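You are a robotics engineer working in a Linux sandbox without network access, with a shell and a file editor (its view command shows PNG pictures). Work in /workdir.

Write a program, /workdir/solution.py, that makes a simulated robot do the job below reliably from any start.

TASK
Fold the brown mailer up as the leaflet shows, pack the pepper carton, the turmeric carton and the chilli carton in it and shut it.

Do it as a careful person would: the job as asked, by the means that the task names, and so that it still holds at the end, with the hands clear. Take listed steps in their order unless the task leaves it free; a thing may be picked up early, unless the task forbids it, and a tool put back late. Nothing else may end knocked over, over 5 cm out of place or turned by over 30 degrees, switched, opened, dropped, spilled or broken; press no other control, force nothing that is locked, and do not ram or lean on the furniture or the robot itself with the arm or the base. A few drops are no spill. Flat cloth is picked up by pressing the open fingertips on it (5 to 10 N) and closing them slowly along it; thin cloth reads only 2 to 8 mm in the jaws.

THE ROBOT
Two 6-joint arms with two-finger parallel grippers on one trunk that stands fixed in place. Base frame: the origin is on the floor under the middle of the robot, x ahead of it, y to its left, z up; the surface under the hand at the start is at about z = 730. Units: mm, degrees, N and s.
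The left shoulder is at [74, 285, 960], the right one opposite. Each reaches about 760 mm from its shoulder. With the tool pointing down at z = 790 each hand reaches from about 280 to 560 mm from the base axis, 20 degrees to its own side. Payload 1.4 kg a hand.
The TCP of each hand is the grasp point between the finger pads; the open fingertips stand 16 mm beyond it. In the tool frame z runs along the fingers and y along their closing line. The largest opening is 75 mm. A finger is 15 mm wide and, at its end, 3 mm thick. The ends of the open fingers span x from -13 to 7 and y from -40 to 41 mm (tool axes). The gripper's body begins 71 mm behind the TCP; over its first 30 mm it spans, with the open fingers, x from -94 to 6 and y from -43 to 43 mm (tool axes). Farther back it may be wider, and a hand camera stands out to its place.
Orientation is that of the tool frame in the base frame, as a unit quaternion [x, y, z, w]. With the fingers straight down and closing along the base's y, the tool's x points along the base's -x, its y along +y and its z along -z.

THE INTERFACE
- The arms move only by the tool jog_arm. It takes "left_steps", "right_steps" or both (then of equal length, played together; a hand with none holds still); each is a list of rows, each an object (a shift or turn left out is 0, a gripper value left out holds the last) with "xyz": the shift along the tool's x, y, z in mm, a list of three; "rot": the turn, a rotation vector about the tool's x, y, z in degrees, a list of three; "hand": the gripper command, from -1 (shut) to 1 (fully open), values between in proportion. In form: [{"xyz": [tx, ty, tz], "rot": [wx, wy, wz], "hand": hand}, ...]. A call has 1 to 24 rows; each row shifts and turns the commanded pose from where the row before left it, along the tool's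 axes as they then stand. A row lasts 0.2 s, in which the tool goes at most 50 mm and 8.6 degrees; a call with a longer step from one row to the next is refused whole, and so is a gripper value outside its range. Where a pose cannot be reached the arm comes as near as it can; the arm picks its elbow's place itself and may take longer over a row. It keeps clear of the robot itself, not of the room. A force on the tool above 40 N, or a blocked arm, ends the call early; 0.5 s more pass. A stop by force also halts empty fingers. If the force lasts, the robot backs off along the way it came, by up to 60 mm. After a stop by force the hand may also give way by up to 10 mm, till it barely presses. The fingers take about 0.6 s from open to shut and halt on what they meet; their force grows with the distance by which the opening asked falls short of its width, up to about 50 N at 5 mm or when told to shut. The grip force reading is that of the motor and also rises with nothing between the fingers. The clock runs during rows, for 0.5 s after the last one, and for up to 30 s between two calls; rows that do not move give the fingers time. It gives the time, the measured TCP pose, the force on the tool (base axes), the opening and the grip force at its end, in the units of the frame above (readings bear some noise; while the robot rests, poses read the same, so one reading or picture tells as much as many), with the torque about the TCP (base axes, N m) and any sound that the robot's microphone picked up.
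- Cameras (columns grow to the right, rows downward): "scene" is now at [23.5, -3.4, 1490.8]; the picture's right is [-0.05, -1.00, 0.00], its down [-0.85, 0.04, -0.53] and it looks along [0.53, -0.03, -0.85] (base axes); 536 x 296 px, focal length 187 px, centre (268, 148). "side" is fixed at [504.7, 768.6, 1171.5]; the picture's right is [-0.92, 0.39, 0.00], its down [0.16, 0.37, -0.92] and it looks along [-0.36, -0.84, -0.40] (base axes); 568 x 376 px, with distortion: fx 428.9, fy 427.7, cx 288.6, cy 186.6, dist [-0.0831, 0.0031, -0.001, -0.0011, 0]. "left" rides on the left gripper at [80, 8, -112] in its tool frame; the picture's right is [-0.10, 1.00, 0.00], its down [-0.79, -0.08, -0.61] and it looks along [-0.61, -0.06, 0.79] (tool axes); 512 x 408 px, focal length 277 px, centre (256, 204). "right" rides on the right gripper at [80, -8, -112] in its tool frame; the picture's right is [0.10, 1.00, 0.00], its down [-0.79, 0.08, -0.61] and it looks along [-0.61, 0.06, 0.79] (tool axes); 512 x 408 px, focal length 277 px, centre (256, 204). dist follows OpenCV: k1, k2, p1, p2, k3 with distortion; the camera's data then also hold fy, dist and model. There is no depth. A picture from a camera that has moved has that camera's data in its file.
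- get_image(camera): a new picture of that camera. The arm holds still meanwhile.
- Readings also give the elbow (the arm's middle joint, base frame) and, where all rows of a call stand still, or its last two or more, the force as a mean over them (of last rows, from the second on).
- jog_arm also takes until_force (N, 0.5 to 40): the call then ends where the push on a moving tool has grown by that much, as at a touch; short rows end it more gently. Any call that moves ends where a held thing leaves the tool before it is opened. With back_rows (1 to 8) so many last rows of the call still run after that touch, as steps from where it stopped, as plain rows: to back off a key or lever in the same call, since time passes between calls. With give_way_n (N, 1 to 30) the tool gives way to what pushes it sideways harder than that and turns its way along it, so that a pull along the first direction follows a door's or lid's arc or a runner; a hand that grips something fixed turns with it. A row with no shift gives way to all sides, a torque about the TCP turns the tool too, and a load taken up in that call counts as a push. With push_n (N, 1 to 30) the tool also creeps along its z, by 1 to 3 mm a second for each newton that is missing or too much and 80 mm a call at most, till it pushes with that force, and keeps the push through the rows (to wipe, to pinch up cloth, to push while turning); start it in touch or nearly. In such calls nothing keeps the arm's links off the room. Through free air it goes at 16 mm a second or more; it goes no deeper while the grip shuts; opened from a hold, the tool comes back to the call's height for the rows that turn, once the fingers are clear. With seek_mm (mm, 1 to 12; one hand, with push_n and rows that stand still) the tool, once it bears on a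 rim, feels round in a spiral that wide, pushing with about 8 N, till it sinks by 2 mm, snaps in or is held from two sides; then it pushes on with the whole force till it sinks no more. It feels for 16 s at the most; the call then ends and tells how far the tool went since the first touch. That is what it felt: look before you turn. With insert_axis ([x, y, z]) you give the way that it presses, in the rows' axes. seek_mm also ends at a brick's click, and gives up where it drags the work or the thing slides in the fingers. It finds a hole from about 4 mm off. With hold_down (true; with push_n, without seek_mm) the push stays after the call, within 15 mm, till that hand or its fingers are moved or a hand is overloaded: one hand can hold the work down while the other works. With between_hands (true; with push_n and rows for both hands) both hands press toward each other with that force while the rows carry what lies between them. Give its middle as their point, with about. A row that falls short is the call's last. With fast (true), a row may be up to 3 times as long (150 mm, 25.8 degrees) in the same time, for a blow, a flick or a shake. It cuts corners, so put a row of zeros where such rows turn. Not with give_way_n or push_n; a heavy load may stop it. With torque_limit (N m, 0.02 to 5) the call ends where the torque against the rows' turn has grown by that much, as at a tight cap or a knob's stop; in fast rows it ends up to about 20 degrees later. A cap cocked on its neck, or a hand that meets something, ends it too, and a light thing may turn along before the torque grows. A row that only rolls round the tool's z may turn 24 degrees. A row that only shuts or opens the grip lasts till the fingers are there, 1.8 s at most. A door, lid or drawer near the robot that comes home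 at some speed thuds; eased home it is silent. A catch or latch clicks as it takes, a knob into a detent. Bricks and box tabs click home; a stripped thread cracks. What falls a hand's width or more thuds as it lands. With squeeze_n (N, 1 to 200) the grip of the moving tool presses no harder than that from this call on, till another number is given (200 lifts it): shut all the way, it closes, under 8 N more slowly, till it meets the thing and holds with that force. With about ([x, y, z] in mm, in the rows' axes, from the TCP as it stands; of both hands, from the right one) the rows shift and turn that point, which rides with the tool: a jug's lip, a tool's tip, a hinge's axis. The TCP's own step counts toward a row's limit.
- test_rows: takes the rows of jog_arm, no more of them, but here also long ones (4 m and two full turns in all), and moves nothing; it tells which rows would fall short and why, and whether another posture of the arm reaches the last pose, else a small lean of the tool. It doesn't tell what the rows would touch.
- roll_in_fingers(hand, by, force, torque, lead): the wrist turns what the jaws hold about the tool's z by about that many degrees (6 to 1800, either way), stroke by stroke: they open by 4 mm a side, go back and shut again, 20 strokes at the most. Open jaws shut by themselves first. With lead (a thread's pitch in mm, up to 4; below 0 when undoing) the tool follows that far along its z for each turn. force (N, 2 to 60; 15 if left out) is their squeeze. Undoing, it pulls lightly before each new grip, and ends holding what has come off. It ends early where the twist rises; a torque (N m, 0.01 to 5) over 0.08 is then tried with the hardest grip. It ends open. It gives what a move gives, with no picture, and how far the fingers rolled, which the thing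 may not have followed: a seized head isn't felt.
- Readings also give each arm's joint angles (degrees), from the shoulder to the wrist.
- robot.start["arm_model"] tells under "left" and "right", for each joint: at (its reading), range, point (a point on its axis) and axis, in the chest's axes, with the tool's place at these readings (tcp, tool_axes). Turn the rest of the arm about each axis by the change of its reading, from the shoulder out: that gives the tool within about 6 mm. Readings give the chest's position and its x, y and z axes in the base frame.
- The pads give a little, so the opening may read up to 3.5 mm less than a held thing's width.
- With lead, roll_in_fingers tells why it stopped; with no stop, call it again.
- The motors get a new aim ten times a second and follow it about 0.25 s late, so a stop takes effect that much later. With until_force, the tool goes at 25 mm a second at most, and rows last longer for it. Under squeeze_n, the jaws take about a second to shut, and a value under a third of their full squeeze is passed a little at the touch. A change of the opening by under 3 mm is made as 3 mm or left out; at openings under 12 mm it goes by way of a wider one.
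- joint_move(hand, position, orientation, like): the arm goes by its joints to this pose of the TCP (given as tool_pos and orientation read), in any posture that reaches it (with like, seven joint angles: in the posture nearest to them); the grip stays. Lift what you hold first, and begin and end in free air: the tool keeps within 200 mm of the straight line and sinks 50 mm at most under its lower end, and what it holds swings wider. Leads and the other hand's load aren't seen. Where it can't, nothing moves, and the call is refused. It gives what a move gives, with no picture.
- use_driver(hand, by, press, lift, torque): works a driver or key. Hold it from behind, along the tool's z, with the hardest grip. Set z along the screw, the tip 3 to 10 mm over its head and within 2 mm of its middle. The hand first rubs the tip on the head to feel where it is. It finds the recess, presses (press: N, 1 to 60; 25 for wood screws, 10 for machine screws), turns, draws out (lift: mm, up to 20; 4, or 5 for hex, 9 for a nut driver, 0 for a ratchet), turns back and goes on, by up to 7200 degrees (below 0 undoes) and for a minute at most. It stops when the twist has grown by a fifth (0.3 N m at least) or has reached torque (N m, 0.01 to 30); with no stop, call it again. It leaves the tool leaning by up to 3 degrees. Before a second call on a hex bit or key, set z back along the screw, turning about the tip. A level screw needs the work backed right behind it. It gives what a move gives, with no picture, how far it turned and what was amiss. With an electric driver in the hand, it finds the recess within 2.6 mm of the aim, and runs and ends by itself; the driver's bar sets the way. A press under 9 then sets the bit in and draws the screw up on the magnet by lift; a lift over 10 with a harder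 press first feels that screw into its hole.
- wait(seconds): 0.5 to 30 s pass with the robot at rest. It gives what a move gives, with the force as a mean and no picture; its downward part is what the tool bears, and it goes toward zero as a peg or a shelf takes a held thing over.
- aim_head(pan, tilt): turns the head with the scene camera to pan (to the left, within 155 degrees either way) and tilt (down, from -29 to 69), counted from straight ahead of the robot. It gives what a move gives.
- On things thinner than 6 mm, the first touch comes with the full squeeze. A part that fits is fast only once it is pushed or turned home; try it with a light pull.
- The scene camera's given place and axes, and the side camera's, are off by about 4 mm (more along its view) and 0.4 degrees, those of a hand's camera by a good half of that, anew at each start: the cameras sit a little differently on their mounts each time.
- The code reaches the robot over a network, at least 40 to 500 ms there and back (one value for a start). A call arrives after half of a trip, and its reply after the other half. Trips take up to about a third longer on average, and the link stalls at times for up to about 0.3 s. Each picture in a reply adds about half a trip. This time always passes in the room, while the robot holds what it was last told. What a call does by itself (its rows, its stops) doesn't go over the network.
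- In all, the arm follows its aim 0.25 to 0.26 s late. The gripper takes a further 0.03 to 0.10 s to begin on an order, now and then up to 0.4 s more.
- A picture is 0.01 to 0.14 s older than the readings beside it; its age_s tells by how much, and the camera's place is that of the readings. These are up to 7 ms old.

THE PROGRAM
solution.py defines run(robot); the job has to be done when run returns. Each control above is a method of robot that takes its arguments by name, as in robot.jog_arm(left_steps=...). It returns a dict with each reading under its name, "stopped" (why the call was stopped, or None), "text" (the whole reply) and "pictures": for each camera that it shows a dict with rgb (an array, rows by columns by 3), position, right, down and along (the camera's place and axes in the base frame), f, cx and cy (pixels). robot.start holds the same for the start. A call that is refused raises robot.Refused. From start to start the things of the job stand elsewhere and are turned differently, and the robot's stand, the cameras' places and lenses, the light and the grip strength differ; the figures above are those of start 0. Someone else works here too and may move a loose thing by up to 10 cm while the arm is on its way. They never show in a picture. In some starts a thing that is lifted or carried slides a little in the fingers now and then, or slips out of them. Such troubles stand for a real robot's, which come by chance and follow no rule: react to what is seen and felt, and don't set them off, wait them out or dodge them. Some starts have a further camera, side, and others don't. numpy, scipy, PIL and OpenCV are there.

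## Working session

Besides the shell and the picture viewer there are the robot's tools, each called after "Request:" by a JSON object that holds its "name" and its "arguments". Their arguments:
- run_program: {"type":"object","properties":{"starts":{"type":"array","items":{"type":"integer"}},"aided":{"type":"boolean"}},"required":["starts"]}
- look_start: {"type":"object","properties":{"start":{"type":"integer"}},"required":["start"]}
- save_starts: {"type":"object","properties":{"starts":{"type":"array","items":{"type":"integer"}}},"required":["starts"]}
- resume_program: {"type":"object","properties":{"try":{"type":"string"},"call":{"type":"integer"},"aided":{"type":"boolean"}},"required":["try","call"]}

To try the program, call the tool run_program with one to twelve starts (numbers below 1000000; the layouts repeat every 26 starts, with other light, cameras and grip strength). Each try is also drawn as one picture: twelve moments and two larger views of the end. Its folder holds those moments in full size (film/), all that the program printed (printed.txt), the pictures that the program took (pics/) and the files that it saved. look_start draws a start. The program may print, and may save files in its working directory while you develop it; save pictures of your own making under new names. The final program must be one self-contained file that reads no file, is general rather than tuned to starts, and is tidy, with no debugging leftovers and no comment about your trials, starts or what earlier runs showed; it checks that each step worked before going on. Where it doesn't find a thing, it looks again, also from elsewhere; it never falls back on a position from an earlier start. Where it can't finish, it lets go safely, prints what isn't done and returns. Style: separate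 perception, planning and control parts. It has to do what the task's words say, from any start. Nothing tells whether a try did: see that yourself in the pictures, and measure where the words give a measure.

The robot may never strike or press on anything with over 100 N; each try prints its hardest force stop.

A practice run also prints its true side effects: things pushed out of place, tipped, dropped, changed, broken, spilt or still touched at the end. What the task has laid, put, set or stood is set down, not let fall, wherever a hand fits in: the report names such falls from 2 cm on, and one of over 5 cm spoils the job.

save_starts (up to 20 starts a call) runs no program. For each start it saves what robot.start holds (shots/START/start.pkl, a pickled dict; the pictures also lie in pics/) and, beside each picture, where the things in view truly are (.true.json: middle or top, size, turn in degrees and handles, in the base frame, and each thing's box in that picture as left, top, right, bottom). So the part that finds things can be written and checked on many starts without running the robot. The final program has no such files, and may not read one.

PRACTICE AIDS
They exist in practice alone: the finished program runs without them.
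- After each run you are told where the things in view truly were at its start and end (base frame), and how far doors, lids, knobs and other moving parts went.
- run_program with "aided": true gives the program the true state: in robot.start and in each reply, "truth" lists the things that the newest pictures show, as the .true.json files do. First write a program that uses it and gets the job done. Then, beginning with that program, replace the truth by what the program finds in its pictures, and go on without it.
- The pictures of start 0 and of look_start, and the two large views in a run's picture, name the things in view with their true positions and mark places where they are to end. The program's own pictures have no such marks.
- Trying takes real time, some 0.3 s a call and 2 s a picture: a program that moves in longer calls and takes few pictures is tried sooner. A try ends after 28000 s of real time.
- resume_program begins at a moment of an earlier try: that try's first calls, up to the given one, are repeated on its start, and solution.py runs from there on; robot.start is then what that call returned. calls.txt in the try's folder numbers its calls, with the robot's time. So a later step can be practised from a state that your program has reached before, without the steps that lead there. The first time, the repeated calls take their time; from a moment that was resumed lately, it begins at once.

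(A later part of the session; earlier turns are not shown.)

```bash
cd /workdir && cat src/job.py
```

```text
class Worker:
    """The moves and looks that all steps are made of."""
    FLAT_VIEWS = [((62, 40, 0), (8, -12), -60, 310), ((95, 40, 0), (5, -14), 0, 270), ((62, 40, 0), (20, 10), -90, 240),
                  ((62, 40, 0), (45, -5), -90, 260), ((62, 40, 0), (12, -33), -96, 250), ((62, 40, 0), (35, 0), -140, 260),
                  ((62, 40, 0), (32, 0), 0, 250)]
    BOX_VIEWS = [((40, 15, 45), (14, -20), -55, 300), ((30, 15, 45), (42, -8), -20, 290), ((35, 15, 45), (16, -36), -96, 290),
                 ((45, 15, 45), (45, -8), -90, 290)]
    HIGH_VIEW = ((60, 10, 0), (10, -14), -55, 420)

    def __init__(self, robot):
        self.robot, self.world, self.driver = robot, World(), Driver(robot)
        self.arms, self.move = self.driver.arms, self.driver.move
        self.eyes, self.strokes = Eyes(robot, self.arms, self.world), Strokes(self.world)
        self.router, self.stager = Router(self.arms, self.world), Stager(self.arms, self.world)
        self.holder = self.carried = None

    def reach(self, goals):
        goals = {side: self.arms[side].nearest(goal) for side, goal in goals.items()}
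        try:
            moves = self.router.plan(goals)
        except NoWay:
            if len(goals) < 2:
                raise
            self.reach({RIGHT: self.stager.at_rest(RIGHT)})
            moves = self.router.plan(goals)
        for paths in moves:
            self.driver.play(paths)
            for side in paths:
                self.arms[side].aim = goals[side]

    def stroke(self, side, keys, speed=60.0, rest=0):
        if min(self.stager.gap({side: key.aim, -side: self.arms[-side].aim}) for key in keys) < 3:
            raise NoWay('the other hand is in the way')
        self.eyes.tracker.loosen(**{crease: 9.0 for key in keys for crease in key.angles})
        self.move({side: [key.aim for key in keys]}, speed, rest)
        for key in keys:
            self.world.angles.update(key.angles)

    def press(self, side, aim, others=None):
        """One hand presses the card down, while the other may go to its place."""
        self.reach({side: aim.backed(20), **(others or {})})
        self.move({side: [aim.backed(3), aim]}, 45)

    def shift(self, side, shifts, through=()):
        """Moves a hand by the first of these shifts that it reaches."""
        arm = self.arms[side]
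        aims = [(through[-1] if through else arm.aim).moved(shift) for shift in shifts]
        self.move({side: [*through, next((aim for aim in aims if arm.margin(aim) > 1), aims[-1])]}, 110)

    def withdraw(self, side, way, through=()):
        """Draws a hand back along its fingers, or more upwards where it has to."""
        along = (through[-1] if through else self.arms[side].aim).R[:, 2]
        self.shift(side, [part * way * unit(lift * Z - along) for part in (1, 0.6, 0.3) for lift in (0, 1, 9)], through)

    def let_go(self, side, opening=30.0):
        arm = self.arms[side]
        if self.holder == side:
            self.holder = None
            self.eyes.tracker.loosen(front=6)
        self.withdraw(side, 50, [arm.aim.backed(0), arm.aim.backed(0).opened(max(opening, arm.aim.opening))])

    def go_to_view(self, view, sides, frame=None):
        """Brings these hands to a viewpoint, and tells which of them got there."""
        frame = level(*self.world.mailer[:2, 3], -90, BOARD_Z) if frame is None else frame
        frame[0, 3] = max(frame[0, 3], 300)
        goals = {side: self.stager.viewpoint(side, frame, *view) for side in sides}
        for some in [sides] + [[side] for side in sides if len(sides) > 1]:
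            if self.stager.gap({side: goals[side] if side in some else arm.aim for side, arm in self.arms.items()}) > 20:
                with suppress(NoWay):
                    self.reach({side: goals[side] for side in some})
                    return some
        return []

    def free_hands(self):
        return [side for side in self.arms if side != self.holder]

    def views(self):
        return self.BOX_VIEWS if self.world.angles['back'] > 30 else self.FLAT_VIEWS[:4]

    def look(self, shift=6.0, turn=3.0, views=None):
        """Looks at the mailer with the free hands, from more viewpoints where the first ones do not bear the model out."""
        tracker, pictures = self.eyes.tracker, []
        tracker.loosen(shift, turn, **dict.fromkeys(CREASES, 1.5))
        for view in views or self.views():
            pictures = pictures[-2:] + [self.eyes.picture(side) for side in self.go_to_view(view, self.free_hands())]
            if len(pictures) > 1:
                if tracker.update(pictures):
                    return pictures
                tracker.loosen(6, 3)
                if tracker.update(pictures, far=True):
                    return pictures
        raise Trouble('the mailer is not where it was')

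    def calibrate(self, views):
        """Looks at the resting mailer from several postures, to learn where the hands truly are."""
        pictures = []
        for view in views:
            taken = [self.eyes.picture(side) for side in self.go_to_view(view, self.free_hands())]
            pictures += [picture for picture in taken if self.eyes.tracker.update([picture])]
        if len({picture.arm.side for picture in pictures}) < 2:
            raise Trouble('the hands do not see the mailer')
        return pictures

    def survey(self):
        """Finds the mailer from the head, with the hands out of the way."""
        self.reach({side: self.stager.aside(side) for side in self.arms})
        for pan, tilt in ((0, 58), (-20, 50), (20, 66)):
            self.robot.aim_head(pan=pan, tilt=tilt)
            scene = self.eyes.picture()
            if (self.eyes.find_blank if self.world.angles['back'] < 30 else self.eyes.find_mailer)(scene):
                return scene
        raise Trouble('the mailer is not found')

    def recover(self):
        """Frees the hands and finds the mailer again, from high above it or from the head."""
        for ask_head in (False, True, True):
            try:
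                self.clear_hands()
                if ask_head:
                    self.survey()
                self.look(12, 6, [self.HIGH_VIEW])
                return self.look(3, 2)
            except Trouble as trouble:
                print(f'While looking again: {trouble}.')
        raise Failure('finding the mailer again')

    def clear_hands(self):
        """Sets down what is carried, lets go and lifts both hands over all that may stand on the board."""
        if self.carried:
            (side, aim), self.carried = self.carried, None
            if self.arms[side].width > 34:
                self.reach({side: aim.moved(72 * Z)})
                self.move({side: aim}, 60)
        for side in sorted(self.arms, key=lambda side: side == self.holder):
            arm = self.arms[side]
            if self.stager.room(side, arm.aim, self.world.obstacles()) < 25 or arm.aim.point[2] < BOARD_Z + 70:
                with suppress(Trouble):
                    self.let_go(side, 45 if side == self.holder or arm.width > 0.6 else 0)
        self.holder = None
        for side, arm in self.arms.items():
            if (rise := BOARD_Z + 200 - arm.aim.point[2]) > 10:
                with suppress(Trouble):
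                    self.shift(side, [part * rise * (Z - side * out * Y) for part in (1, 0.7, 0.4) for out in (0.3, 0)])

    def give_up(self):
        try:
            self.clear_hands()
        except (Trouble, self.robot.Refused) as trouble:
            print(f'The hands are not clear: {trouble}.')

    def ensure(self, what, done, action, tries=3):
        """Acts until the pictures show that a step is done."""
        for _ in range(tries):
            if done():
                return
            try:
                action()
            except Trouble as trouble:
                print(f'While {what}: {trouble}.')
                self.recover()
        if not done():
            raise Failure(what)


class Job(Worker):
    """The steps of the leaflet, in their order."""
    LID_SLOPE, TUCK_SLOPE = 94.0, 118.0

    def work(self):
        angles = self.world.angles
        self.get_ready()
        self.ensure('folding the front wall up', lambda: angles['front'] > 55, self.fold_front)
        self.ensure('lifting the lid', lambda: angles['back'] > 35, self.lift_lid)
        self.ensure('folding the back wall up', lambda: angles['back'] > 74, self.fold_back)
        for side in (LEFT, RIGHT):
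            self.ensure('folding the ears in', lambda: not self.open_ears(side), lambda: self.fold_ears(side))
        for side in (RIGHT, LEFT):
            self.ensure('rolling the side walls in', lambda: self.world.locked(side), lambda: self.roll_side(side), 4)
        for name in CartonFinder.COLOURS:
            self.ensure(f'packing the {name} carton', lambda: self.world.in_box(name), lambda: self.pack(name), 5)
        self.ensure('shutting the lid', self.is_shut, self.shut_lid)

    def get_ready(self):
        self.ensure('looking for the blank', lambda: self.eyes.tracker.knows_arms(), self.first_look)

    def first_look(self):
        pictures = [self.survey()]
        pictures += [picture for side in self.arms if self.eyes.tracker.update([picture := self.eyes.picture(side)])]
        self.eyes.find_cartons(pictures + self.calibrate(self.FLAT_VIEWS[:2]))

    def lay_blank(self, goal):
        def placed():
            D = inv(goal) @ self.world.mailer
            return abs(D[0, 3] - D[1, 3]) < 7 and np.hypot(*D[:2, 3]) < 15 and abs(heading(D)) < 4

        self.ensure('clearing the board', lambda: not self.stager.in_the_way(goal), lambda: self.clear_way(goal), 8)
        self.ensure('laying the blank straight', placed, lambda: self.drag(goal), 8)

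    def clear_way(self, goal):
        name = self.stager.in_the_way(goal)[0]
        side = self.stager.nearer_hand(name)
        self.pull_carton(side, name, self.stager.free_spot(side, name, self.stager.taken_ground(goal)))

    def drag(self, goal):
        end, ways = self.stager.drag(goal)
        self.reach({side: way[0].moved(21 * Z) for side, way in ways.items()})
        pressing = {side: [replace(aim, force=-11 * Z) for aim in way] for side, way in ways.items()}
        self.move({side: [way[0].moved(2 * Z)] + pressing[side] for side, way in ways.items()}, 45, rest=1)
        for _ in range(4):
            lags = {side: (way[-1].point - self.arms[side].where()) * [1, 1, 0] for side, way in ways.items()}
            if max(map(np.linalg.norm, lags.values())) < 3:
                break
            self.move({side: replace(arm.aim, point=arm.aim.point + 0.9 * lags[side]) for side, arm in self.arms.items()}, 45, rest=1)
        self.move({side: [pressing[side][-1], way[-1].moved(25 * Z)] for side, way in ways.items()}, 100)
        self.world.mailer = end
        self.look(8, 4)

    def fold_front(self):
        self.lay_blank(self.stager.work_place(at_edge=True))
        if not self.eyes.tracker.knows_arms(closely=True):
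            self.calibrate(self.FLAT_VIEWS[1:])
        under, over, away = self.strokes.front_wall()
        self.press(LEFT, self.strokes.press(LEFT, -10, 24, (30, 15), -44), {RIGHT: under[0].aim})
        self.stroke(RIGHT, under[1:], 40)
        self.stroke(RIGHT, over, rest=1)
        self.stroke(RIGHT, away, 100)
        self.withdraw(LEFT, 40)
        self.look()

    def pinch_wall(self, side, u, lean):
        """Takes the front wall between the fingers, follows its edge up and draws the mailer to its work place."""
        grip, front = self.strokes.wall_grip(side, u, lean), np.radians(self.world.angles['front'])
        slack, drop = 52 * np.cos(front), 52 * (1 - np.sin(front))
        around = grip.moved(-slack / 2 * self.world.mailer[:3, 1] - drop * Z).opened(34 + abs(slack))
        self.reach({side: around.backed(48 + drop), -side: self.stager.at_rest(-side)})
        self.holder = side
        self.move({side: [around, grip]}, rest=2)
        if self.arms[side].width < 0.6:
            raise Trouble('the front wall is not between the fingers')
        place = self.stager.work_place()
        self.move({side: self.strokes.wall_grip(side, u, lean, place)}, 40)
        self.world.mailer, self.world.angles['front'] = place, 90.0

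    def release_wall(self):
        """Lets the front wall go; it leans out until a side wall holds its ear."""
        if self.holder:
            self.let_go(self.holder, 40)
            self.world.angles['front'] = 86.0 if any(map(self.world.locked, self.arms)) else 68.0

    def hold_wall(self, side):
        """Pinches the front wall, sets the mailer on its work place and holds it down there."""
        if self.holds_wall(side):
            return
        self.release_wall()
        self.pinch_wall(side, 49 if self.world.locked(side) else 56, 36)
        self.move({side: replace(self.arms[side].aim, force=-8 * Z)}, 40)
        self.look(8, 4)
        if not self.holds_wall(side):
            raise Trouble('the front wall has slid in the fingers')

    def holds_wall(self, side):
        u, v, _ = apply(inv(self.world.mailer), self.arms[side].where())
        return self.holder == side and self.arms[side].width > 0.6 and abs(v + 46) < 9 and 30 < side * u < 78

    def square_up(self):
        """Brings the mailer back to its work place if it has strayed."""
        off = inv(self.stager.work_place()) @ self.world.mailer
        if np.hypot(*off[:2, 3]) > 55 or abs(heading(off)) > 6:
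            self.hold_wall(LEFT)
            self.release_wall()
            self.look()

    def lift_lid(self):
        """Tips the blank to get a finger under the lid, and gives the back wall its first fold."""
        self.pinch_wall(LEFT, 40, 15)
        self.look(8, 4)
        strokes, grip = self.strokes, self.arms[LEFT].aim
        beside = [strokes.under_lid(*point).aim for point in ((142, 150, 22), (138, 150, 7), (100, 150, 6))]
        self.reach({RIGHT: beside[0]})
        self.move({LEFT: [strokes.tipped(grip, LEFT, 10)] * 2, RIGHT: beside[1:]})
        self.move({LEFT: [grip, grip.opened(30), grip.opened(30).moved(44 * Z)]})
        self.holder = None
        self.press(LEFT, strokes.press(LEFT, 66, -8, (40, -6), -140))
        self.world.angles.update(front=74, back=5, lid=1, wingR=10)
        self.eyes.tracker.loosen(5, 2, back=2, lid=2, wingR=2.9)
        self.eyes.tracker.update([self.eyes.picture(RIGHT)])
        self.stroke(RIGHT, strokes.lid_lift(), 80)
        self.withdraw(LEFT, 50)
        self.look(8, 4)

    def fold_back(self):
        self.square_up()
        rise, over, away = self.strokes.back_wall()
        self.press(LEFT, self.strokes.flap_press(LEFT), {RIGHT: rise[0].aim})
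        self.stroke(RIGHT, rise[1:], 80)
        self.stroke(RIGHT, over, 40)
        self.driver.wait(4)
        self.stroke(RIGHT, away, 100)
        self.withdraw(LEFT, 50)
        self.world.angles.update(front=64, bearL=-15, bearR=-15)
        self.eyes.tracker.loosen(front=9, bearL=9, bearR=9)
        self.look(10, 5)

    def open_ears(self, side):
        return [wall for wall in ('back', 'front') if self.world.angles[wall[0] + 'ear' + SUFFIX[side]] < 72]

    def fold_ears(self, side):
        self.hold_wall(-side)
        for wall in self.open_ears(side):
            keys, away = self.strokes.ear(side, wall)
            self.reach({side: keys[0].aim.backed(35)})
            self.stroke(side, keys, 70, rest=2)
            self.stroke(side, away, 100)
        self.look(3, 2)

    def stand_back(self, side):
        """Takes the lid, pushes the back wall upright with it and leans it back out of the way."""
        self.hold_wall(-side)
        self.take_lid(side)
        self.world.angles.update(back=90, lid=-9)
        upright = self.strokes.lid_grip(side, 72)
        self.move({side: [upright, replace(upright, force=self.world.mailer[:3, :3] @ [0, -3, -3])]}, 40)
        self.driver.wait(4)
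        self.move({side: [upright, upright.opened(40), upright.opened(40).backed(90)]}, 70)
        self.world.angles.update({'back': 86, 'wing' + SUFFIX[side]: 0})
        self.eyes.tracker.loosen(back=9, lid=9, wingR=9, wingL=9)
        self.look(3, 2)

    def roll_side(self, side):
        """The back wall has to be upright first, or the top of the side wall shuts its ear out."""
        strokes, angles = self.strokes, self.world.angles
        self.ensure('standing the back wall up', lambda: angles['back'] > 82 and angles['lid'] < 4, lambda: self.stand_back(side))
        self.hold_wall(-side)
        held, (under, roll, shut) = self.arms[-side].aim, strokes.side_wall(side)
        if angles['outer' + SUFFIX[side]] > 25:
            over = strokes.over_wall(side)
            self.reach({side: over[0].aim})
            self.stroke(side, over[1:] + roll[-1:])
        else:
            self.reach({side: under[0]})
            tipping = [strokes.tipped(held, -side, 8)] * 2 + [held.backed(0), held]
            self.move({side: under[1:] + [roll[0].aim, roll[1].aim], -side: tipping}, 50)
            self.stroke(side, roll[2:], 70)
        self.stroke(side, shut, 40, rest=3)
        self.release_wall()
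        self.shift(-side, [side * way * Y + 10 * Z for way in (110, 80, 55)])
        self.latch_wall(side)
        self.eyes.tracker.loosen(wingR=9, wingL=9, back=9)
        self.look(10, 5)
        if self.world.locked(side):
            folds = dict(outer=89.5, top=87, inner=93, fear=89.5, bear=89.5)
            self.eyes.tracker.settle(**{name + SUFFIX[side]: angle for name, angle in folds.items()})
            self.eyes.tracker.settle(**{wall: 89.5 for wall in ('front', 'back') if angles[wall] > 78})

    def latch_wall(self, side):
        """Tilts the clamped wall inwards till its tab clicks into the base, and lets go."""
        clamp, self.holder = self.strokes.wall_clamp, side
        self.driver.sounds()
        for tilt in (13, 18, 23):
            self.move({side: clamp(side, tilt, force=(2, 0, -10))}, rest=1)
            if 'click' in self.driver.sounds():
                break
        self.move({side: [clamp(side, tilt, 27, u=81), clamp(side, 0, 27)]}, 80)
        self.let_go(side)

    def see_carton(self, side, name):
        """Looks for a carton with one hand from where it is, then from above its last place, then from the head."""
        if self.eyes.find_cartons([self.eyes.picture(side)], [name]).get(name, 99) < 3:
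            return
        if name in self.world.cartons:
            place = self.world.cartons[name][:2, 3]
            for lean in (-15, -40, 15):
                if self.go_to_view(((0, 0, 10), (0, lean), -90, 290), [side], self.stager.facing(side, place)):
                    if self.eyes.find_cartons([self.eyes.picture(side)], [name]).get(name, 99) < 6:
                        return
        self.world.cartons.pop(name, None)
        self.eyes.find_cartons([self.survey()] + [self.eyes.picture(side) for side in self.arms], [name])
        if name not in self.world.cartons:
            raise Trouble(f'the {name} carton is not found')

    def pull_carton(self, side, name, goal):
        """Draws a carton over the board with a fingertip on its top."""
        first, last = self.stager.carton_pull(side, name, goal)
        self.reach({side: first.opened(60).backed(55), -side: self.stager.at_rest(-side)})
        expected = self.world.cartons[name][:3, 3].copy()
        self.see_carton(side, name)
        if np.linalg.norm(self.world.cartons[name][:3, 3] - expected) > 30:
            return
        first, last = self.stager.carton_pull(side, name, goal)
        self.reach({side: first.backed(28)})
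        self.move({side: [first.moved(3 * Z), replace(first, force=-11 * Z)]}, 40)
        self.move({side: replace(last, force=-11 * Z)}, 70, rest=1)
        self.move({side: [last.moved(15 * Z - 10 * unit(last.point - first.point)), last.opened(60).backed(55)]}, 120)
        self.world.cartons[name][:2, 3] = goal
        self.see_carton(side, name)

    def take_carton(self, name):
        """Grips a carton across its width, after drawing it to where that can be done. Gives the hand and its lean."""
        if name not in self.world.cartons:
            self.see_carton(RIGHT, name)
        for _ in range(6):
            side = self.stager.nearer_hand(name)
            self.reach({-side: self.stager.at_rest(-side)})
            if not (grip := self.stager.carton_grip(side, name)):
                self.pull_carton(side, name, self.stager.free_spot(side, name))
                continue
            self.reach({side: grip[1].moved(45 * Z)})
            self.see_carton(side, name)
            if (grip := self.stager.carton_grip(side, name)) and np.linalg.norm(grip[1].point + 45 * Z - self.arms[side].aim.point) < 25:
                lean, aim = grip
                self.reach({side: aim.moved(25 * Z)})
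                self.move({side: [aim, aim.opened(30)]}, rest=2)
                if abs(self.arms[side].width - 38.5) > 3:
                    raise Trouble(f'the {name} carton is not between the fingers')
                return side, lean
        raise Trouble(f'the {name} carton cannot be taken')

    def pack(self, name):
        side, lean = self.take_carton(name)
        arm, tracker = self.arms[side], self.eyes.tracker
        del self.world.cartons[name]
        self.holder, self.carried = side, (side, arm.aim)
        self.move({side: arm.aim.moved(72 * Z)}, 100)
        self.reach({side: self.stager.carton_place(side, lean)[0]})
        tracker.loosen(3, 1.5)
        if not tracker.update([self.eyes.picture(side, self.stager.held_carton(arm.aim, lean))]):
            self.look()
        home = self.lower_carton(side, lean)
        self.move({side: home}, 40, rest=1)
        self.holder = self.carried = None
        aside = self.world.mailer[:3, 0] / 3
        self.move({side: [home.moved(max(width - 40, 0) * aside).opened(width) for width in (34, 34, 37, 37, 40, 40, 43)]}, rest=2)
        self.withdraw(side, 70)
        self.see_packed(name)

    def lower_carton(self, side, lean):
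        """Lowers the carried carton to the mailer's floor, a little to one side if it lands on something."""
        for nudge in (0, 3.5, -3.5):
            over, down, home = self.stager.carton_place(side, lean, nudge)
            self.reach({side: over})
            self.move({side: [down.towards(over, 0.25), down]}, 50, rest=1)
            if self.arms[side].where()[2] < down.point[2] + 4.5:
                return home
            self.move({side: over}, 80)
        raise Trouble('the carton does not go down')

    def see_packed(self, name):
        """Looks into the mailer, from more viewpoints if the first do not show a carton."""
        for first in range(len(self.BOX_VIEWS)):
            pictures = self.look(4, 2, self.BOX_VIEWS[first:] + self.BOX_VIEWS[:first])
            if name in self.eyes.find_cartons(pictures, doubt=10):
                return

    def is_shut(self):
        return self.world.angles['back'] + self.world.angles['lid'] > 172

    def take_lid(self, side, others=None):
        strokes, angles = self.strokes, self.world.angles
        slope = angles['back'] + angles['lid']
        grip = replace(strokes.lid_grip(side, slope, 60), R=strokes.lid_grip(side, max(slope, 72)).R)
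        self.reach({side: grip.backed(90), **(others or {})})
        self.move({side: [grip, strokes.lid_grip(side, max(slope, 76), 12), strokes.lid_grip(side, max(slope, 78))]}, 70, rest=2)
        if self.arms[side].width < 0.6:
            raise Trouble('the lid is not between the fingers')

    def tilt_lid(self, slope):
        self.world.mailer = self.stager.work_place()
        self.stroke(self.holder, [Key(self.strokes.lid_grip(self.holder, slope), {'lid': slope - self.world.angles['back']})], 50)

    def release_lid(self, side, slope):
        self.move({side: self.strokes.lid_release(side, slope)}, 70)
        wing = 'wing' + SUFFIX[side]
        self.world.angles[wing] = min(self.world.angles[wing], 98)

    def fold_wing(self, side):
        self.look()
        slope = self.world.angles['back'] + self.world.angles['lid']
        keys = self.strokes.wing(side, slope)
        self.reach({side: keys[0].aim.backed(30)})
        self.stroke(side, keys[:4], 70)
        self.stroke(side, keys[4:], 50, rest=2)
        return slope

    def shut_lid(self):
        strokes = self.strokes
        self.take_lid(LEFT, {RIGHT: self.stager.at_rest(RIGHT)})
        self.holder = LEFT
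        self.tilt_lid(self.LID_SLOPE)
        slope = self.fold_wing(RIGHT)
        self.release_lid(LEFT, slope)
        self.holder = RIGHT
        self.release_lid(LEFT, self.fold_wing(LEFT))
        self.tilt_lid(self.TUCK_SLOPE)
        self.look()
        slope = self.world.angles['back'] + self.world.angles['lid']
        self.reach({LEFT: strokes.tuck(LEFT, slope, -35, 44).aim})
        self.stroke(LEFT, [strokes.tuck(LEFT, slope, tuck, 44, push=push) for tuck, push in ((0, 0), (35, 2), (65, 3), (95, 4.5), (112, 5))])
        self.stroke(LEFT, [strokes.tuck(LEFT, slope, 113, 36)], rest=2)
        self.release_lid(RIGHT, slope)
        self.holder = None
        way = strokes.wing_spread(RIGHT, slope)
        self.reach({RIGHT: way[0]})
        self.move({RIGHT: way[1:]}, 60)
        self.reach({RIGHT: self.stager.at_rest(RIGHT)})
        self.stroke(LEFT, [strokes.tuck(LEFT, slope, 113, 36, lean, inward=2) for slope, lean in ((132, 12), (144, 22), (157, 30))], 40)
        self.stroke(LEFT, [strokes.lid_top(LEFT, *key) for key in ((159, 36, 10, 2), (165, 50, 0, 2), (180, 50, -5, 6))], 40, rest=2)
        self.withdraw(LEFT, 115)
        self.world.angles['lid'] = 90
        self.eyes.tracker.loosen(lid=9)
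        self.look(8, 4)
```

```bash
cd /workdir && cat src/strokes.py src/blank.py src/world.py
```

```text
@dataclass
class Key:
    """An aim of the working hand, and the crease angles to expect when it is there."""
    aim: Aim
    angles: dict = field(default_factory=dict)


def polar(hand, hinge, out):
    """Aims about a level crease: radius, fold angle and the push that the crease needs."""
    hinge, out = np.array([*hinge, 0.0]), np.array([*out, 0.0])

    def at(radius, angle, push=0.0, **style):
        c, s = np.cos(np.radians(angle)), np.sin(np.radians(angle))
        return hand(*(hinge + radius * (c * out + s * Z)), force=push * (c * Z - s * out), **style)
    return at


class Strokes:
    """The ways of the fingers for each fold, laid out on the mailer as it was last seen.

    Card springs back to a little over half of its fold, so each crease is folded almost flat to leave it square."""

    def __init__(self, world):
        self.world = world

    def hand(self, side, **style):
        return Hand(self.world.mailer, side, **style)

    def press(self, side, u, v, lean, camera):
        return self.hand(side, lean=lean, camera=camera, tip=LOWEST)(u, v, 1, force=(0, 0, -15))

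    def flap_press(self, side):
        """Both fingertips, wide apart, on a side flap: they keep the blank from turning."""
        return self.hand(side, lean=(40, 0), camera=0, tip=(7, 0, 16), opening=54)(160, 0, 1, force=(0, 0, -22))

    def wall_grip(self, side, u, lean, frame=None):
        """The front wall between the fingers."""
        return Hand(self.world.mailer if frame is None else frame, side, (lean, 0), 0, (0, 0, 0))(u, -46, 37)

    def tipped(self, aim, side, angle):
        """An aim that rides with the mailer as this is tipped over its bottom edge on one side."""
        T = turn_about(apply(self.world.mailer, [side * 85, 0, 0]), self.world.mailer[:3, 1], side * angle)
        return replace(aim, point=apply(T, aim.point) + 2 * Z, R=T[:3, :3] @ aim.R, force=np.zeros(3))

    def front_wall(self):
        """Under the corner that overhangs the board; up and over; and back."""
        hand = self.hand(RIGHT, lean=(5, -16), camera=0, tip=(2, 0, 16))
        at = polar(hand, (70, -46), (0, -1))
        fold = lambda *angles: [Key(at(39, angle), {'front': angle}) for angle in angles]
        return ([Key(hand(70, -114, 18)), Key(hand(70, -112, -9)), Key(hand(70, -87, -8))] + fold(10, 32, 55),
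                fold(75, 95, 115, 135, 148, 158), fold(140, 115, 90) + [Key(at(45, 60), {'front': 88})])

    def behind_back(self, radius, angle, push, lean, back, lid=0):
        at = polar(self.hand(RIGHT, camera=-90, tip=(4, 0, 16)), (52, 46), (0, 1))
        return Key(at(radius, angle, push, lean=lean), {'back': back, 'lid': lid})

    def under_lid(self, u, v, z, lean=(54, -4), back=0, lid=0, wing=0):
        return Key(self.hand(RIGHT, lean=lean, camera=-90, tip=(4, 0, 16))(u, v, z), {'back': back, 'lid': lid, 'wingR': wing})

    def lid_lift(self):
        """From under the wing up to past square, back, and out to the right."""
        under, behind = self.under_lid, self.behind_back
        return [under(78, 149, 11, (54, -4), 12, 5, 28), under(54, 143, 26, (54, -2), 25, 8, 44), under(52, 128, 56, (53, 2), 38, 12, 40),
                under(52, 104, 76, (52, 6), 52, 16, 28), *self.back_rise(), behind(74, 114, 2.5, (36, 8), 110, 6), behind(76, 85, 0, (46, 12), 80),
                behind(78, 62, 0, (50, 10), 62), under(52, 114, 42, (52, 6), 53, 0, 23), under(150, 136, 40, (52, 2), 53, 0, 23)]

    def back_rise(self):
        behind = self.behind_back
        return [behind(78, 66, 2, (50, 10), 62, 12), behind(76, 85, 2.2, (46, 12), 80, 14), behind(75, 105, 2.5, (40, 10), 100, 10)]

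    def back_wall(self):
        """In behind the back wall and up; over until the lid lies on the base; and away."""
        under, behind, back = self.under_lid, self.behind_back, self.world.angles['back']
        way_in = [under(150, 136, 40, (52, 2), back, 0, 23), behind(78, min(back - 20, 50), 0, (52, 6), back)]
        over = [behind(60, 143, 4, (20, 3), 140, 6), behind(48, 156, 6, (14, 0), 152), behind(47, 161, 6, (12, 0), 158, -5)]
        away = [behind(48, 140, 0, (24, 5), 135), behind(46, 110, 0, (42, 10), 108), behind(44, 85, 0, (48, 14), 88), behind(44, 60, 0, (48, 14), 88),
                under(135, 78, 45, (48, 14), 88, 0, 18)]
        return way_in + self.back_rise() + [behind(72, 125, 3, (30, 6), 120, 8)], over, away

    def ear(self, side, wall):
        """A fingertip's way round an ear's crease, and away. The back wall gives, the less the lower its ear is pressed."""
        rest, ear, keys = self.world.angles[wall], wall[0] + 'ear', []
        if wall == 'front':
            table = [(-45, rest, (34, -73), (28, -3), 0), (0, rest, (36, -73), (32, -3), 0), (45, rest, (38, -73), (38, 0), 0),
                     (90, rest, (40, -73), (38, 0), 0), (130, rest, (41, -73), (34, 0), -10), (168, rest, (39, -73), (32, 0), -20)]
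        else:
            start = min(self.world.angles[ear + SUFFIX[side]] - 28, -45)
            table = [(start, rest, (29, 70), (42, 8), -90), (0, rest + 2, (29, 69), (44, 4), -90), (45, 87, (30, 65), (50, -14), -92),
                     (90, 84, (32, 61), (44, -38), -96), (125, 79, (34, 58), (8, -46), -96), (166, 74, (34, 58), (6, -46), -96)]
        for angle, tilt, (radius, v), lean, camera in table:
            frame = panel_frames({wall: tilt, ear + 'R': angle})[ear + 'R']
            aim = self.hand(side, lean=lean, camera=camera)(*apply(frame, [83 + radius, v, -4]), force=frame[:3, 2] * max(angle, 0) / 70)
            keys.append(Key(aim, {wall: tilt, ear + SUFFIX[side]: max(angle, 0)}))
        return keys, [keys[4], Key(keys[4].aim.backed(60), {wall: rest if wall == 'front' else 80, ear + SUFFIX[side]: 90})]

    def side_wall(self, side):
        """The inner finger's way under a side flap, up and over; then both fingers close on the double wall."""
        hand, S = self.hand(side, camera=-90, lean=(45, -10)), SUFFIX[side]

        def key(outer, over, lean, opening=0.0):
            frame = panel_frames({'outerR': outer, 'topR': over / 2, 'innerR': over / 2})['innerR']
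            aim = hand(*apply(frame, [178, -6, -2]), force=frame[:3, 2] * min(over, 80) / 35, lean=lean, opening=opening, tip=(0, opening / 2 + 1, 16))
            return Key(aim, {'outer' + S: outer, 'top' + S: over / 2, 'inner' + S: over / 2})

        under = [hand(228, -10, 24), hand(214, -10, 7), hand(180, -8, 7)]
        roll = [key(8, 6, (45, -10)), key(22, 20, (45, -14)), key(45, 41, (42, -20)), key(68, 60, (34, -26), 20), key(85, 80, (24, -28), 50),
                key(86, 110, (20, -28), 50)]
        shut = [Key(hand(79, -6, 27, lean=(10, -28), opening=26)), Key(self.wall_clamp(side, 0, 22, u=81)),
                Key(self.wall_clamp(side), {'outer' + S: 90, 'top' + S: 82, 'inner' + S: 98})]
        return under, roll, shut

    def over_wall(self, side):
        """The inner finger's way onto a side wall that has sprung half open."""
        hand = self.hand(side, camera=-90, lean=(34, -28), opening=50, tip=(0, 26, 16))
        return [Key(hand(u, -6, z)) for u, z in ((98, 80), (92, 58), (55, 56))]

    def wall_clamp(self, side, tilt=0, opening=0, force=(0, 0, 0), u=83):
        """A side wall between the fingers; tilted inwards they press its foot home."""
        return self.hand(side, camera=-90, lean=(-tilt, -28))(u, -6, 26, opening=opening, force=force)

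    def lid_frame(self, slope, back=None):
        """The frame of the lid's crease: u along it, z along the lid and v out of its outer face."""
        back = np.radians(self.world.angles['back'] if back is None else back)
        return self.world.mailer @ pose(rot(X, slope - 90), [0, 46 + 52 * np.cos(back), 52 * np.sin(back)])

    def lid_hand(self, side, slope):
        return Hand(self.lid_frame(slope), side, lean=(70, 0), camera=0)

    def lid_grip(self, side, slope, opening=0.0):
        """The lid between the fingers, from its side."""
        return self.lid_hand(side, slope)(59, 0, 29, opening=opening)

    def lid_release(self, side, slope):
        """The front finger gives way to the wing as it springs back, and the hand draws off sideways."""
        hand = self.lid_hand(side, slope)
        wide, out = hand(59, 2, 29, tip=(0, -28, 16), opening=56), hand.frame[:3, 1]
        return [hand(59, 0, 29), wide, wide.backed(45).moved(4 * out), wide.backed(75).moved(8 * out)]

    def wing(self, side, slope):
        """The back finger's way round a wing's crease; it ends with the wing squeezed flat onto the lid."""
        hand, wing = self.lid_hand(side, slope), 'wing' + SUFFIX[side]

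        def key(angle, radius, opening):
            c, s = np.cos(np.radians(angle)), np.sin(np.radians(angle))
            push = max(angle, 0) / 55 * (opening > 30)
            return Key(hand(77 + radius * c + 2 * s, 2 * c - radius * s, 44 - max(angle - 90, 0) / 7, force=(-push * s, -push * c, 0),
                            tip=(0, opening / 2 + 1, 16), opening=opening), {wing: max(angle, 0)})

        return [key(-40, 32, 50), key(0, 32, 50), key(45, 32, 52), key(90, 32, 56), key(125, 31, 52), key(150, 27, 34), key(165, 22, 16),
                Key(self.lid_grip(side, slope), {wing: 172})]

    def wing_spread(self, side, slope):
        """A fingertip's way inside a wing that stands too far in, out to the side with it, and away."""
        hand, lid = self.hand(side, lean=(25, -48), camera=-90), inv(self.world.mailer) @ self.lid_frame(slope)
        inside, outside = (hand(*apply(lid, [u, -28, 58])) for u in (54, 80))
        return [inside.backed(45), inside, outside, outside.towards(inside, 0.5), outside.towards(inside, 0.5).backed(45)]

    def tuck(self, side, slope, tuck, opening, lean=0, push=0.0, inward=0.0):
        """The front finger on the tuck's outer face, with the other finger behind the lid."""
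        lid, c, s = self.lid_frame(slope), np.cos(np.radians(tuck)), np.sin(np.radians(tuck))
        point = apply(lid, [0, 2 * c - 33 * s, 90 - inward + 33 * c + 2 * s])
        hand = Hand(pose(self.world.mailer[:3, :3] @ rot(X, lean), point), side, (25, 0), 0, (7, opening / 2 + 1, 16), opening)
        return Key(replace(hand(12, 0, 0), force=-push * lid[:3, :3] @ [0, c, s]), {'lid': slope - self.world.angles['back'], 'tuck': max(tuck, 0)})

    def lid_top(self, side, slope, opening, lean, force):
        """The back finger on the lid's outer face."""
        frame = pose(self.world.mailer[:3, :3] @ rot(X, lean), apply(self.lid_frame(slope), [0, 1.5, 58]))
        aim = Hand(frame, side, (25, 0), 0, (7, -opening / 2 - 1, 16), opening)(12, 0, 0)
        return Key(replace(aim, force=-force * Z), {'lid': slope - self.world.angles['back'], 'tuck': 92})


def mirrored(points):
    return [(-u, v) for u, v in points]


def symmetric(half):
    return half + mirrored(half[::-1])


def make_panels():
    """The blank, flat: name -> (parent, hinge point, hinge axis, outline). u points right, v to the lid."""
    notch = [(10.5, -98), (9.1, -92.8), (5.2, -88.9), (0.01, -87.5)]
    tuck = [(75, 188), (75, 216), (72.3, 226), (65, 233.3), (55, 236)]
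    panels = {
        'base': (None, (0, 0), X, symmetric([(85.5, -46), (85.5, 46)])),
        'front': ('base', (0, -46), -X, symmetric([(83, -46), (83, -98)] + notch)),
        'back': ('base', (0, 46), X, symmetric([(83, 46), (83, 98)])),
        'lid': ('back', (0, 98), X, symmetric([(77, 98), (77, 188)])),
        'tuck': ('lid', (0, 188), X, symmetric(tuck))}
    ear = [(83, 48.5), (121, 48.5), (125, 52), (125, 80), (96, 96), (83, 96.5)]
    wing = [(77, 101), (85, 102.5), (95, 107), (105, 116), (114, 127), (121, 138), (121, 168), (77, 183)]
    inner = [(143, -43), (192.5, -40.5), (192.5, -9), (194.5, -8), (194.5, 8), (192.5, 9), (192.5, 40.5), (143, 43)]
    for side, s in (('R', 1), ('L', -1)):
        for name, parent, u, outline in (
                ('fear', 'front', 83, [(u, -v) for u, v in ear]), ('bear', 'back', 83, ear), ('wing', 'lid', 77, wing),
                ('outer', 'base', 85.5, [(85.5, -47), (138, -47), (138, 47), (85.5, 47)]),
                ('top', 'outer' + side, 138, [(138, -43.5), (143, -43.5), (143, 43.5), (138, 43.5)]),
                ('inner', 'top' + side, 143, inner)):
            panels[name + side] = (parent, (s * u, 0), -s * Y, outline if s > 0 else mirrored(outline))
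    return {n: (p, np.array([*h, 0.0]), a, np.array([[*q, 0.0] for q in o])) for n, (p, h, a, o) in panels.items()}


PANELS = make_panels()


def panel_frames(angles):
    """Where each panel's flat outline goes in the mailer's frame at these fold angles."""
    frames = {}
    for name, (parent, hinge, axis, _) in PANELS.items():
        frames[name] = np.eye(4) if parent is None else frames[parent] @ turn_about(hinge, axis, angles.get(name, 0.0))
    return frames


def make_labels():
    image = np.full((1000, 1000), -1, np.int16)
    for k, (_, _, _, outline) in enumerate(PANELS.values()):
        cv2.fillPoly(image, [np.int32((outline[:, :2] + 250) * 32)], k, shift=4)
    return image


LABELS = make_labels()


def panel_at(points):
    """The number of the panel at these points of the flat blank, or -1."""
    cells = np.clip(np.rint((points[..., :2] + 250) * 2), 0, 999).astype(int)
    return LABELS[cells[..., 1], cells[..., 0]]


def panel_points(step=9.0):
    """Points spread over each panel and along its rim."""
    out = {}
    for name, (_, _, _, outline) in PANELS.items():
        rim = [a + (b - a) * t for a, b in zip(outline, np.roll(outline, -1, 0))
               for t in np.arange(0, 1, step / max(step, np.linalg.norm(b - a)))]
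        lo, hi = outline.min(0), outline.max(0)
        contour = outline[:, :2].astype(np.float32)
        grid = [(u, v, 0.0) for u in np.arange(lo[0], hi[0], 1.6 * step) for v in np.arange(lo[1], hi[1], 1.6 * step)
                if cv2.pointPolygonTest(contour, (float(u), float(v)), True) > 4]
        out[name] = np.array(rim + grid)
    return out


PANEL_POINTS = panel_points()
SUFFIX = {RIGHT: 'R', LEFT: 'L'}
LOWEST = 'the lowest corner of the fingertips'
BOARD, BOARD_Z, BOARD_THICKNESS = np.array([900.0, 360.0]), 740.0, 10.0
CARTON = np.array([40.0, 62.0, 17.0])
CARTON_TOP = np.array([(u, v, 0.5) for u in (-0.5, 0, 0.5) for v in (-0.5, -0.17, 0.17, 0.5)]) * CARTON
CARTON_CORNERS = np.array([(u, v, z) for u in (-0.5, 0.5) for v in (-0.5, 0.5) for z in (-0.5, 0.5)]) * CARTON


class World:
    """What is known of the things on the board. The board's y points away from the robot."""
    LEAFLET_GAP, LEAFLET_LEAN = 28.0, np.radians(30)

    def __init__(self):
        self.board = self.mailer = None
        self.angles = {name: 0.0 for name in PANELS if name != 'base'}
        self.cartons = {}

    def board_margin(self, points):
        """How far inside the board's edge these points are."""
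        return (BOARD / 2 - np.abs((points[..., :2] - self.board[:2, 3]) @ self.board[:2, :2])).min(-1)

    def headroom(self, points):
        """How far points are above the board and in front of the leaflet, which leans back behind its far edge."""
        if self.board is None:
            return points[:, 2] - BOARD_Z
        _, y, z = apply(inv(self.board), points).T
        return np.minimum(z, (BOARD[1] / 2 + self.LEAFLET_GAP - y) * np.cos(self.LEAFLET_LEAN) + z * np.sin(self.LEAFLET_LEAN))

    def card(self, frame=None):
        """Points all over the mailer, where it is or at another pose."""
        frame, folds = self.mailer if frame is None else frame, panel_frames(self.angles)
        return np.concatenate([apply(frame @ folds[name], points) for name, points in PANEL_POINTS.items()])

    def obstacles(self, but=None):
        """Points on all that stands above the board, with one carton left out."""
        points = [np.zeros((0, 3)) if self.mailer is None else self.card()]
        points = np.concatenate(points + [apply(T, CARTON_TOP) for name, T in self.cartons.items() if name != but])
        return points[points[:, 2] > BOARD_Z + 4]

    def in_box(self, name):
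        return name in self.cartons and (np.abs(apply(inv(self.mailer), self.cartons[name][:3, 3])[:2]) < [70, 32]).all()

    def locked(self, side):
        """Whether a side wall stands by itself: one that is not latched springs half open."""
        return self.angles['outer' + SUFFIX[side]] > 80


class Hand:
    """Aims of one hand, given in a frame and written for the right hand: the left one's are mirrored in u."""

    def __init__(self, frame, side, lean=(0, 0), camera=-45.0, tip=TIP, opening=0.0):
        self.frame, self.side = frame, side
        self.usual = dict(lean=lean, camera=camera, tip=tip, opening=opening)

    def __call__(self, u, v, z, force=(0, 0, 0), **changes):
        style = {**self.usual, **changes}
        (lean_u, lean_v), s = style['lean'], self.side
        camera = style['camera'] if s == RIGHT else 180 - style['camera']
        R = from_rotvec([-lean_v, s * lean_u, 0]) @ rot(Z, camera) @ np.diag([1.0, -1.0, -1.0])
        if style['tip'] is LOWEST:
            tip = TIP + np.clip(-8 * R[2], -1, 1) * [7, 3 + style['opening'] / 2, 0]
        else:
            tip = np.array(style['tip'], float) * [1, s, 1]
        F = self.frame[:3, :3]
        return Aim(apply(self.frame, [s * u, v, z]), F @ R, tip, F @ (np.array(force, float) * [s, 1, 1]), float(style['opening']))
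```

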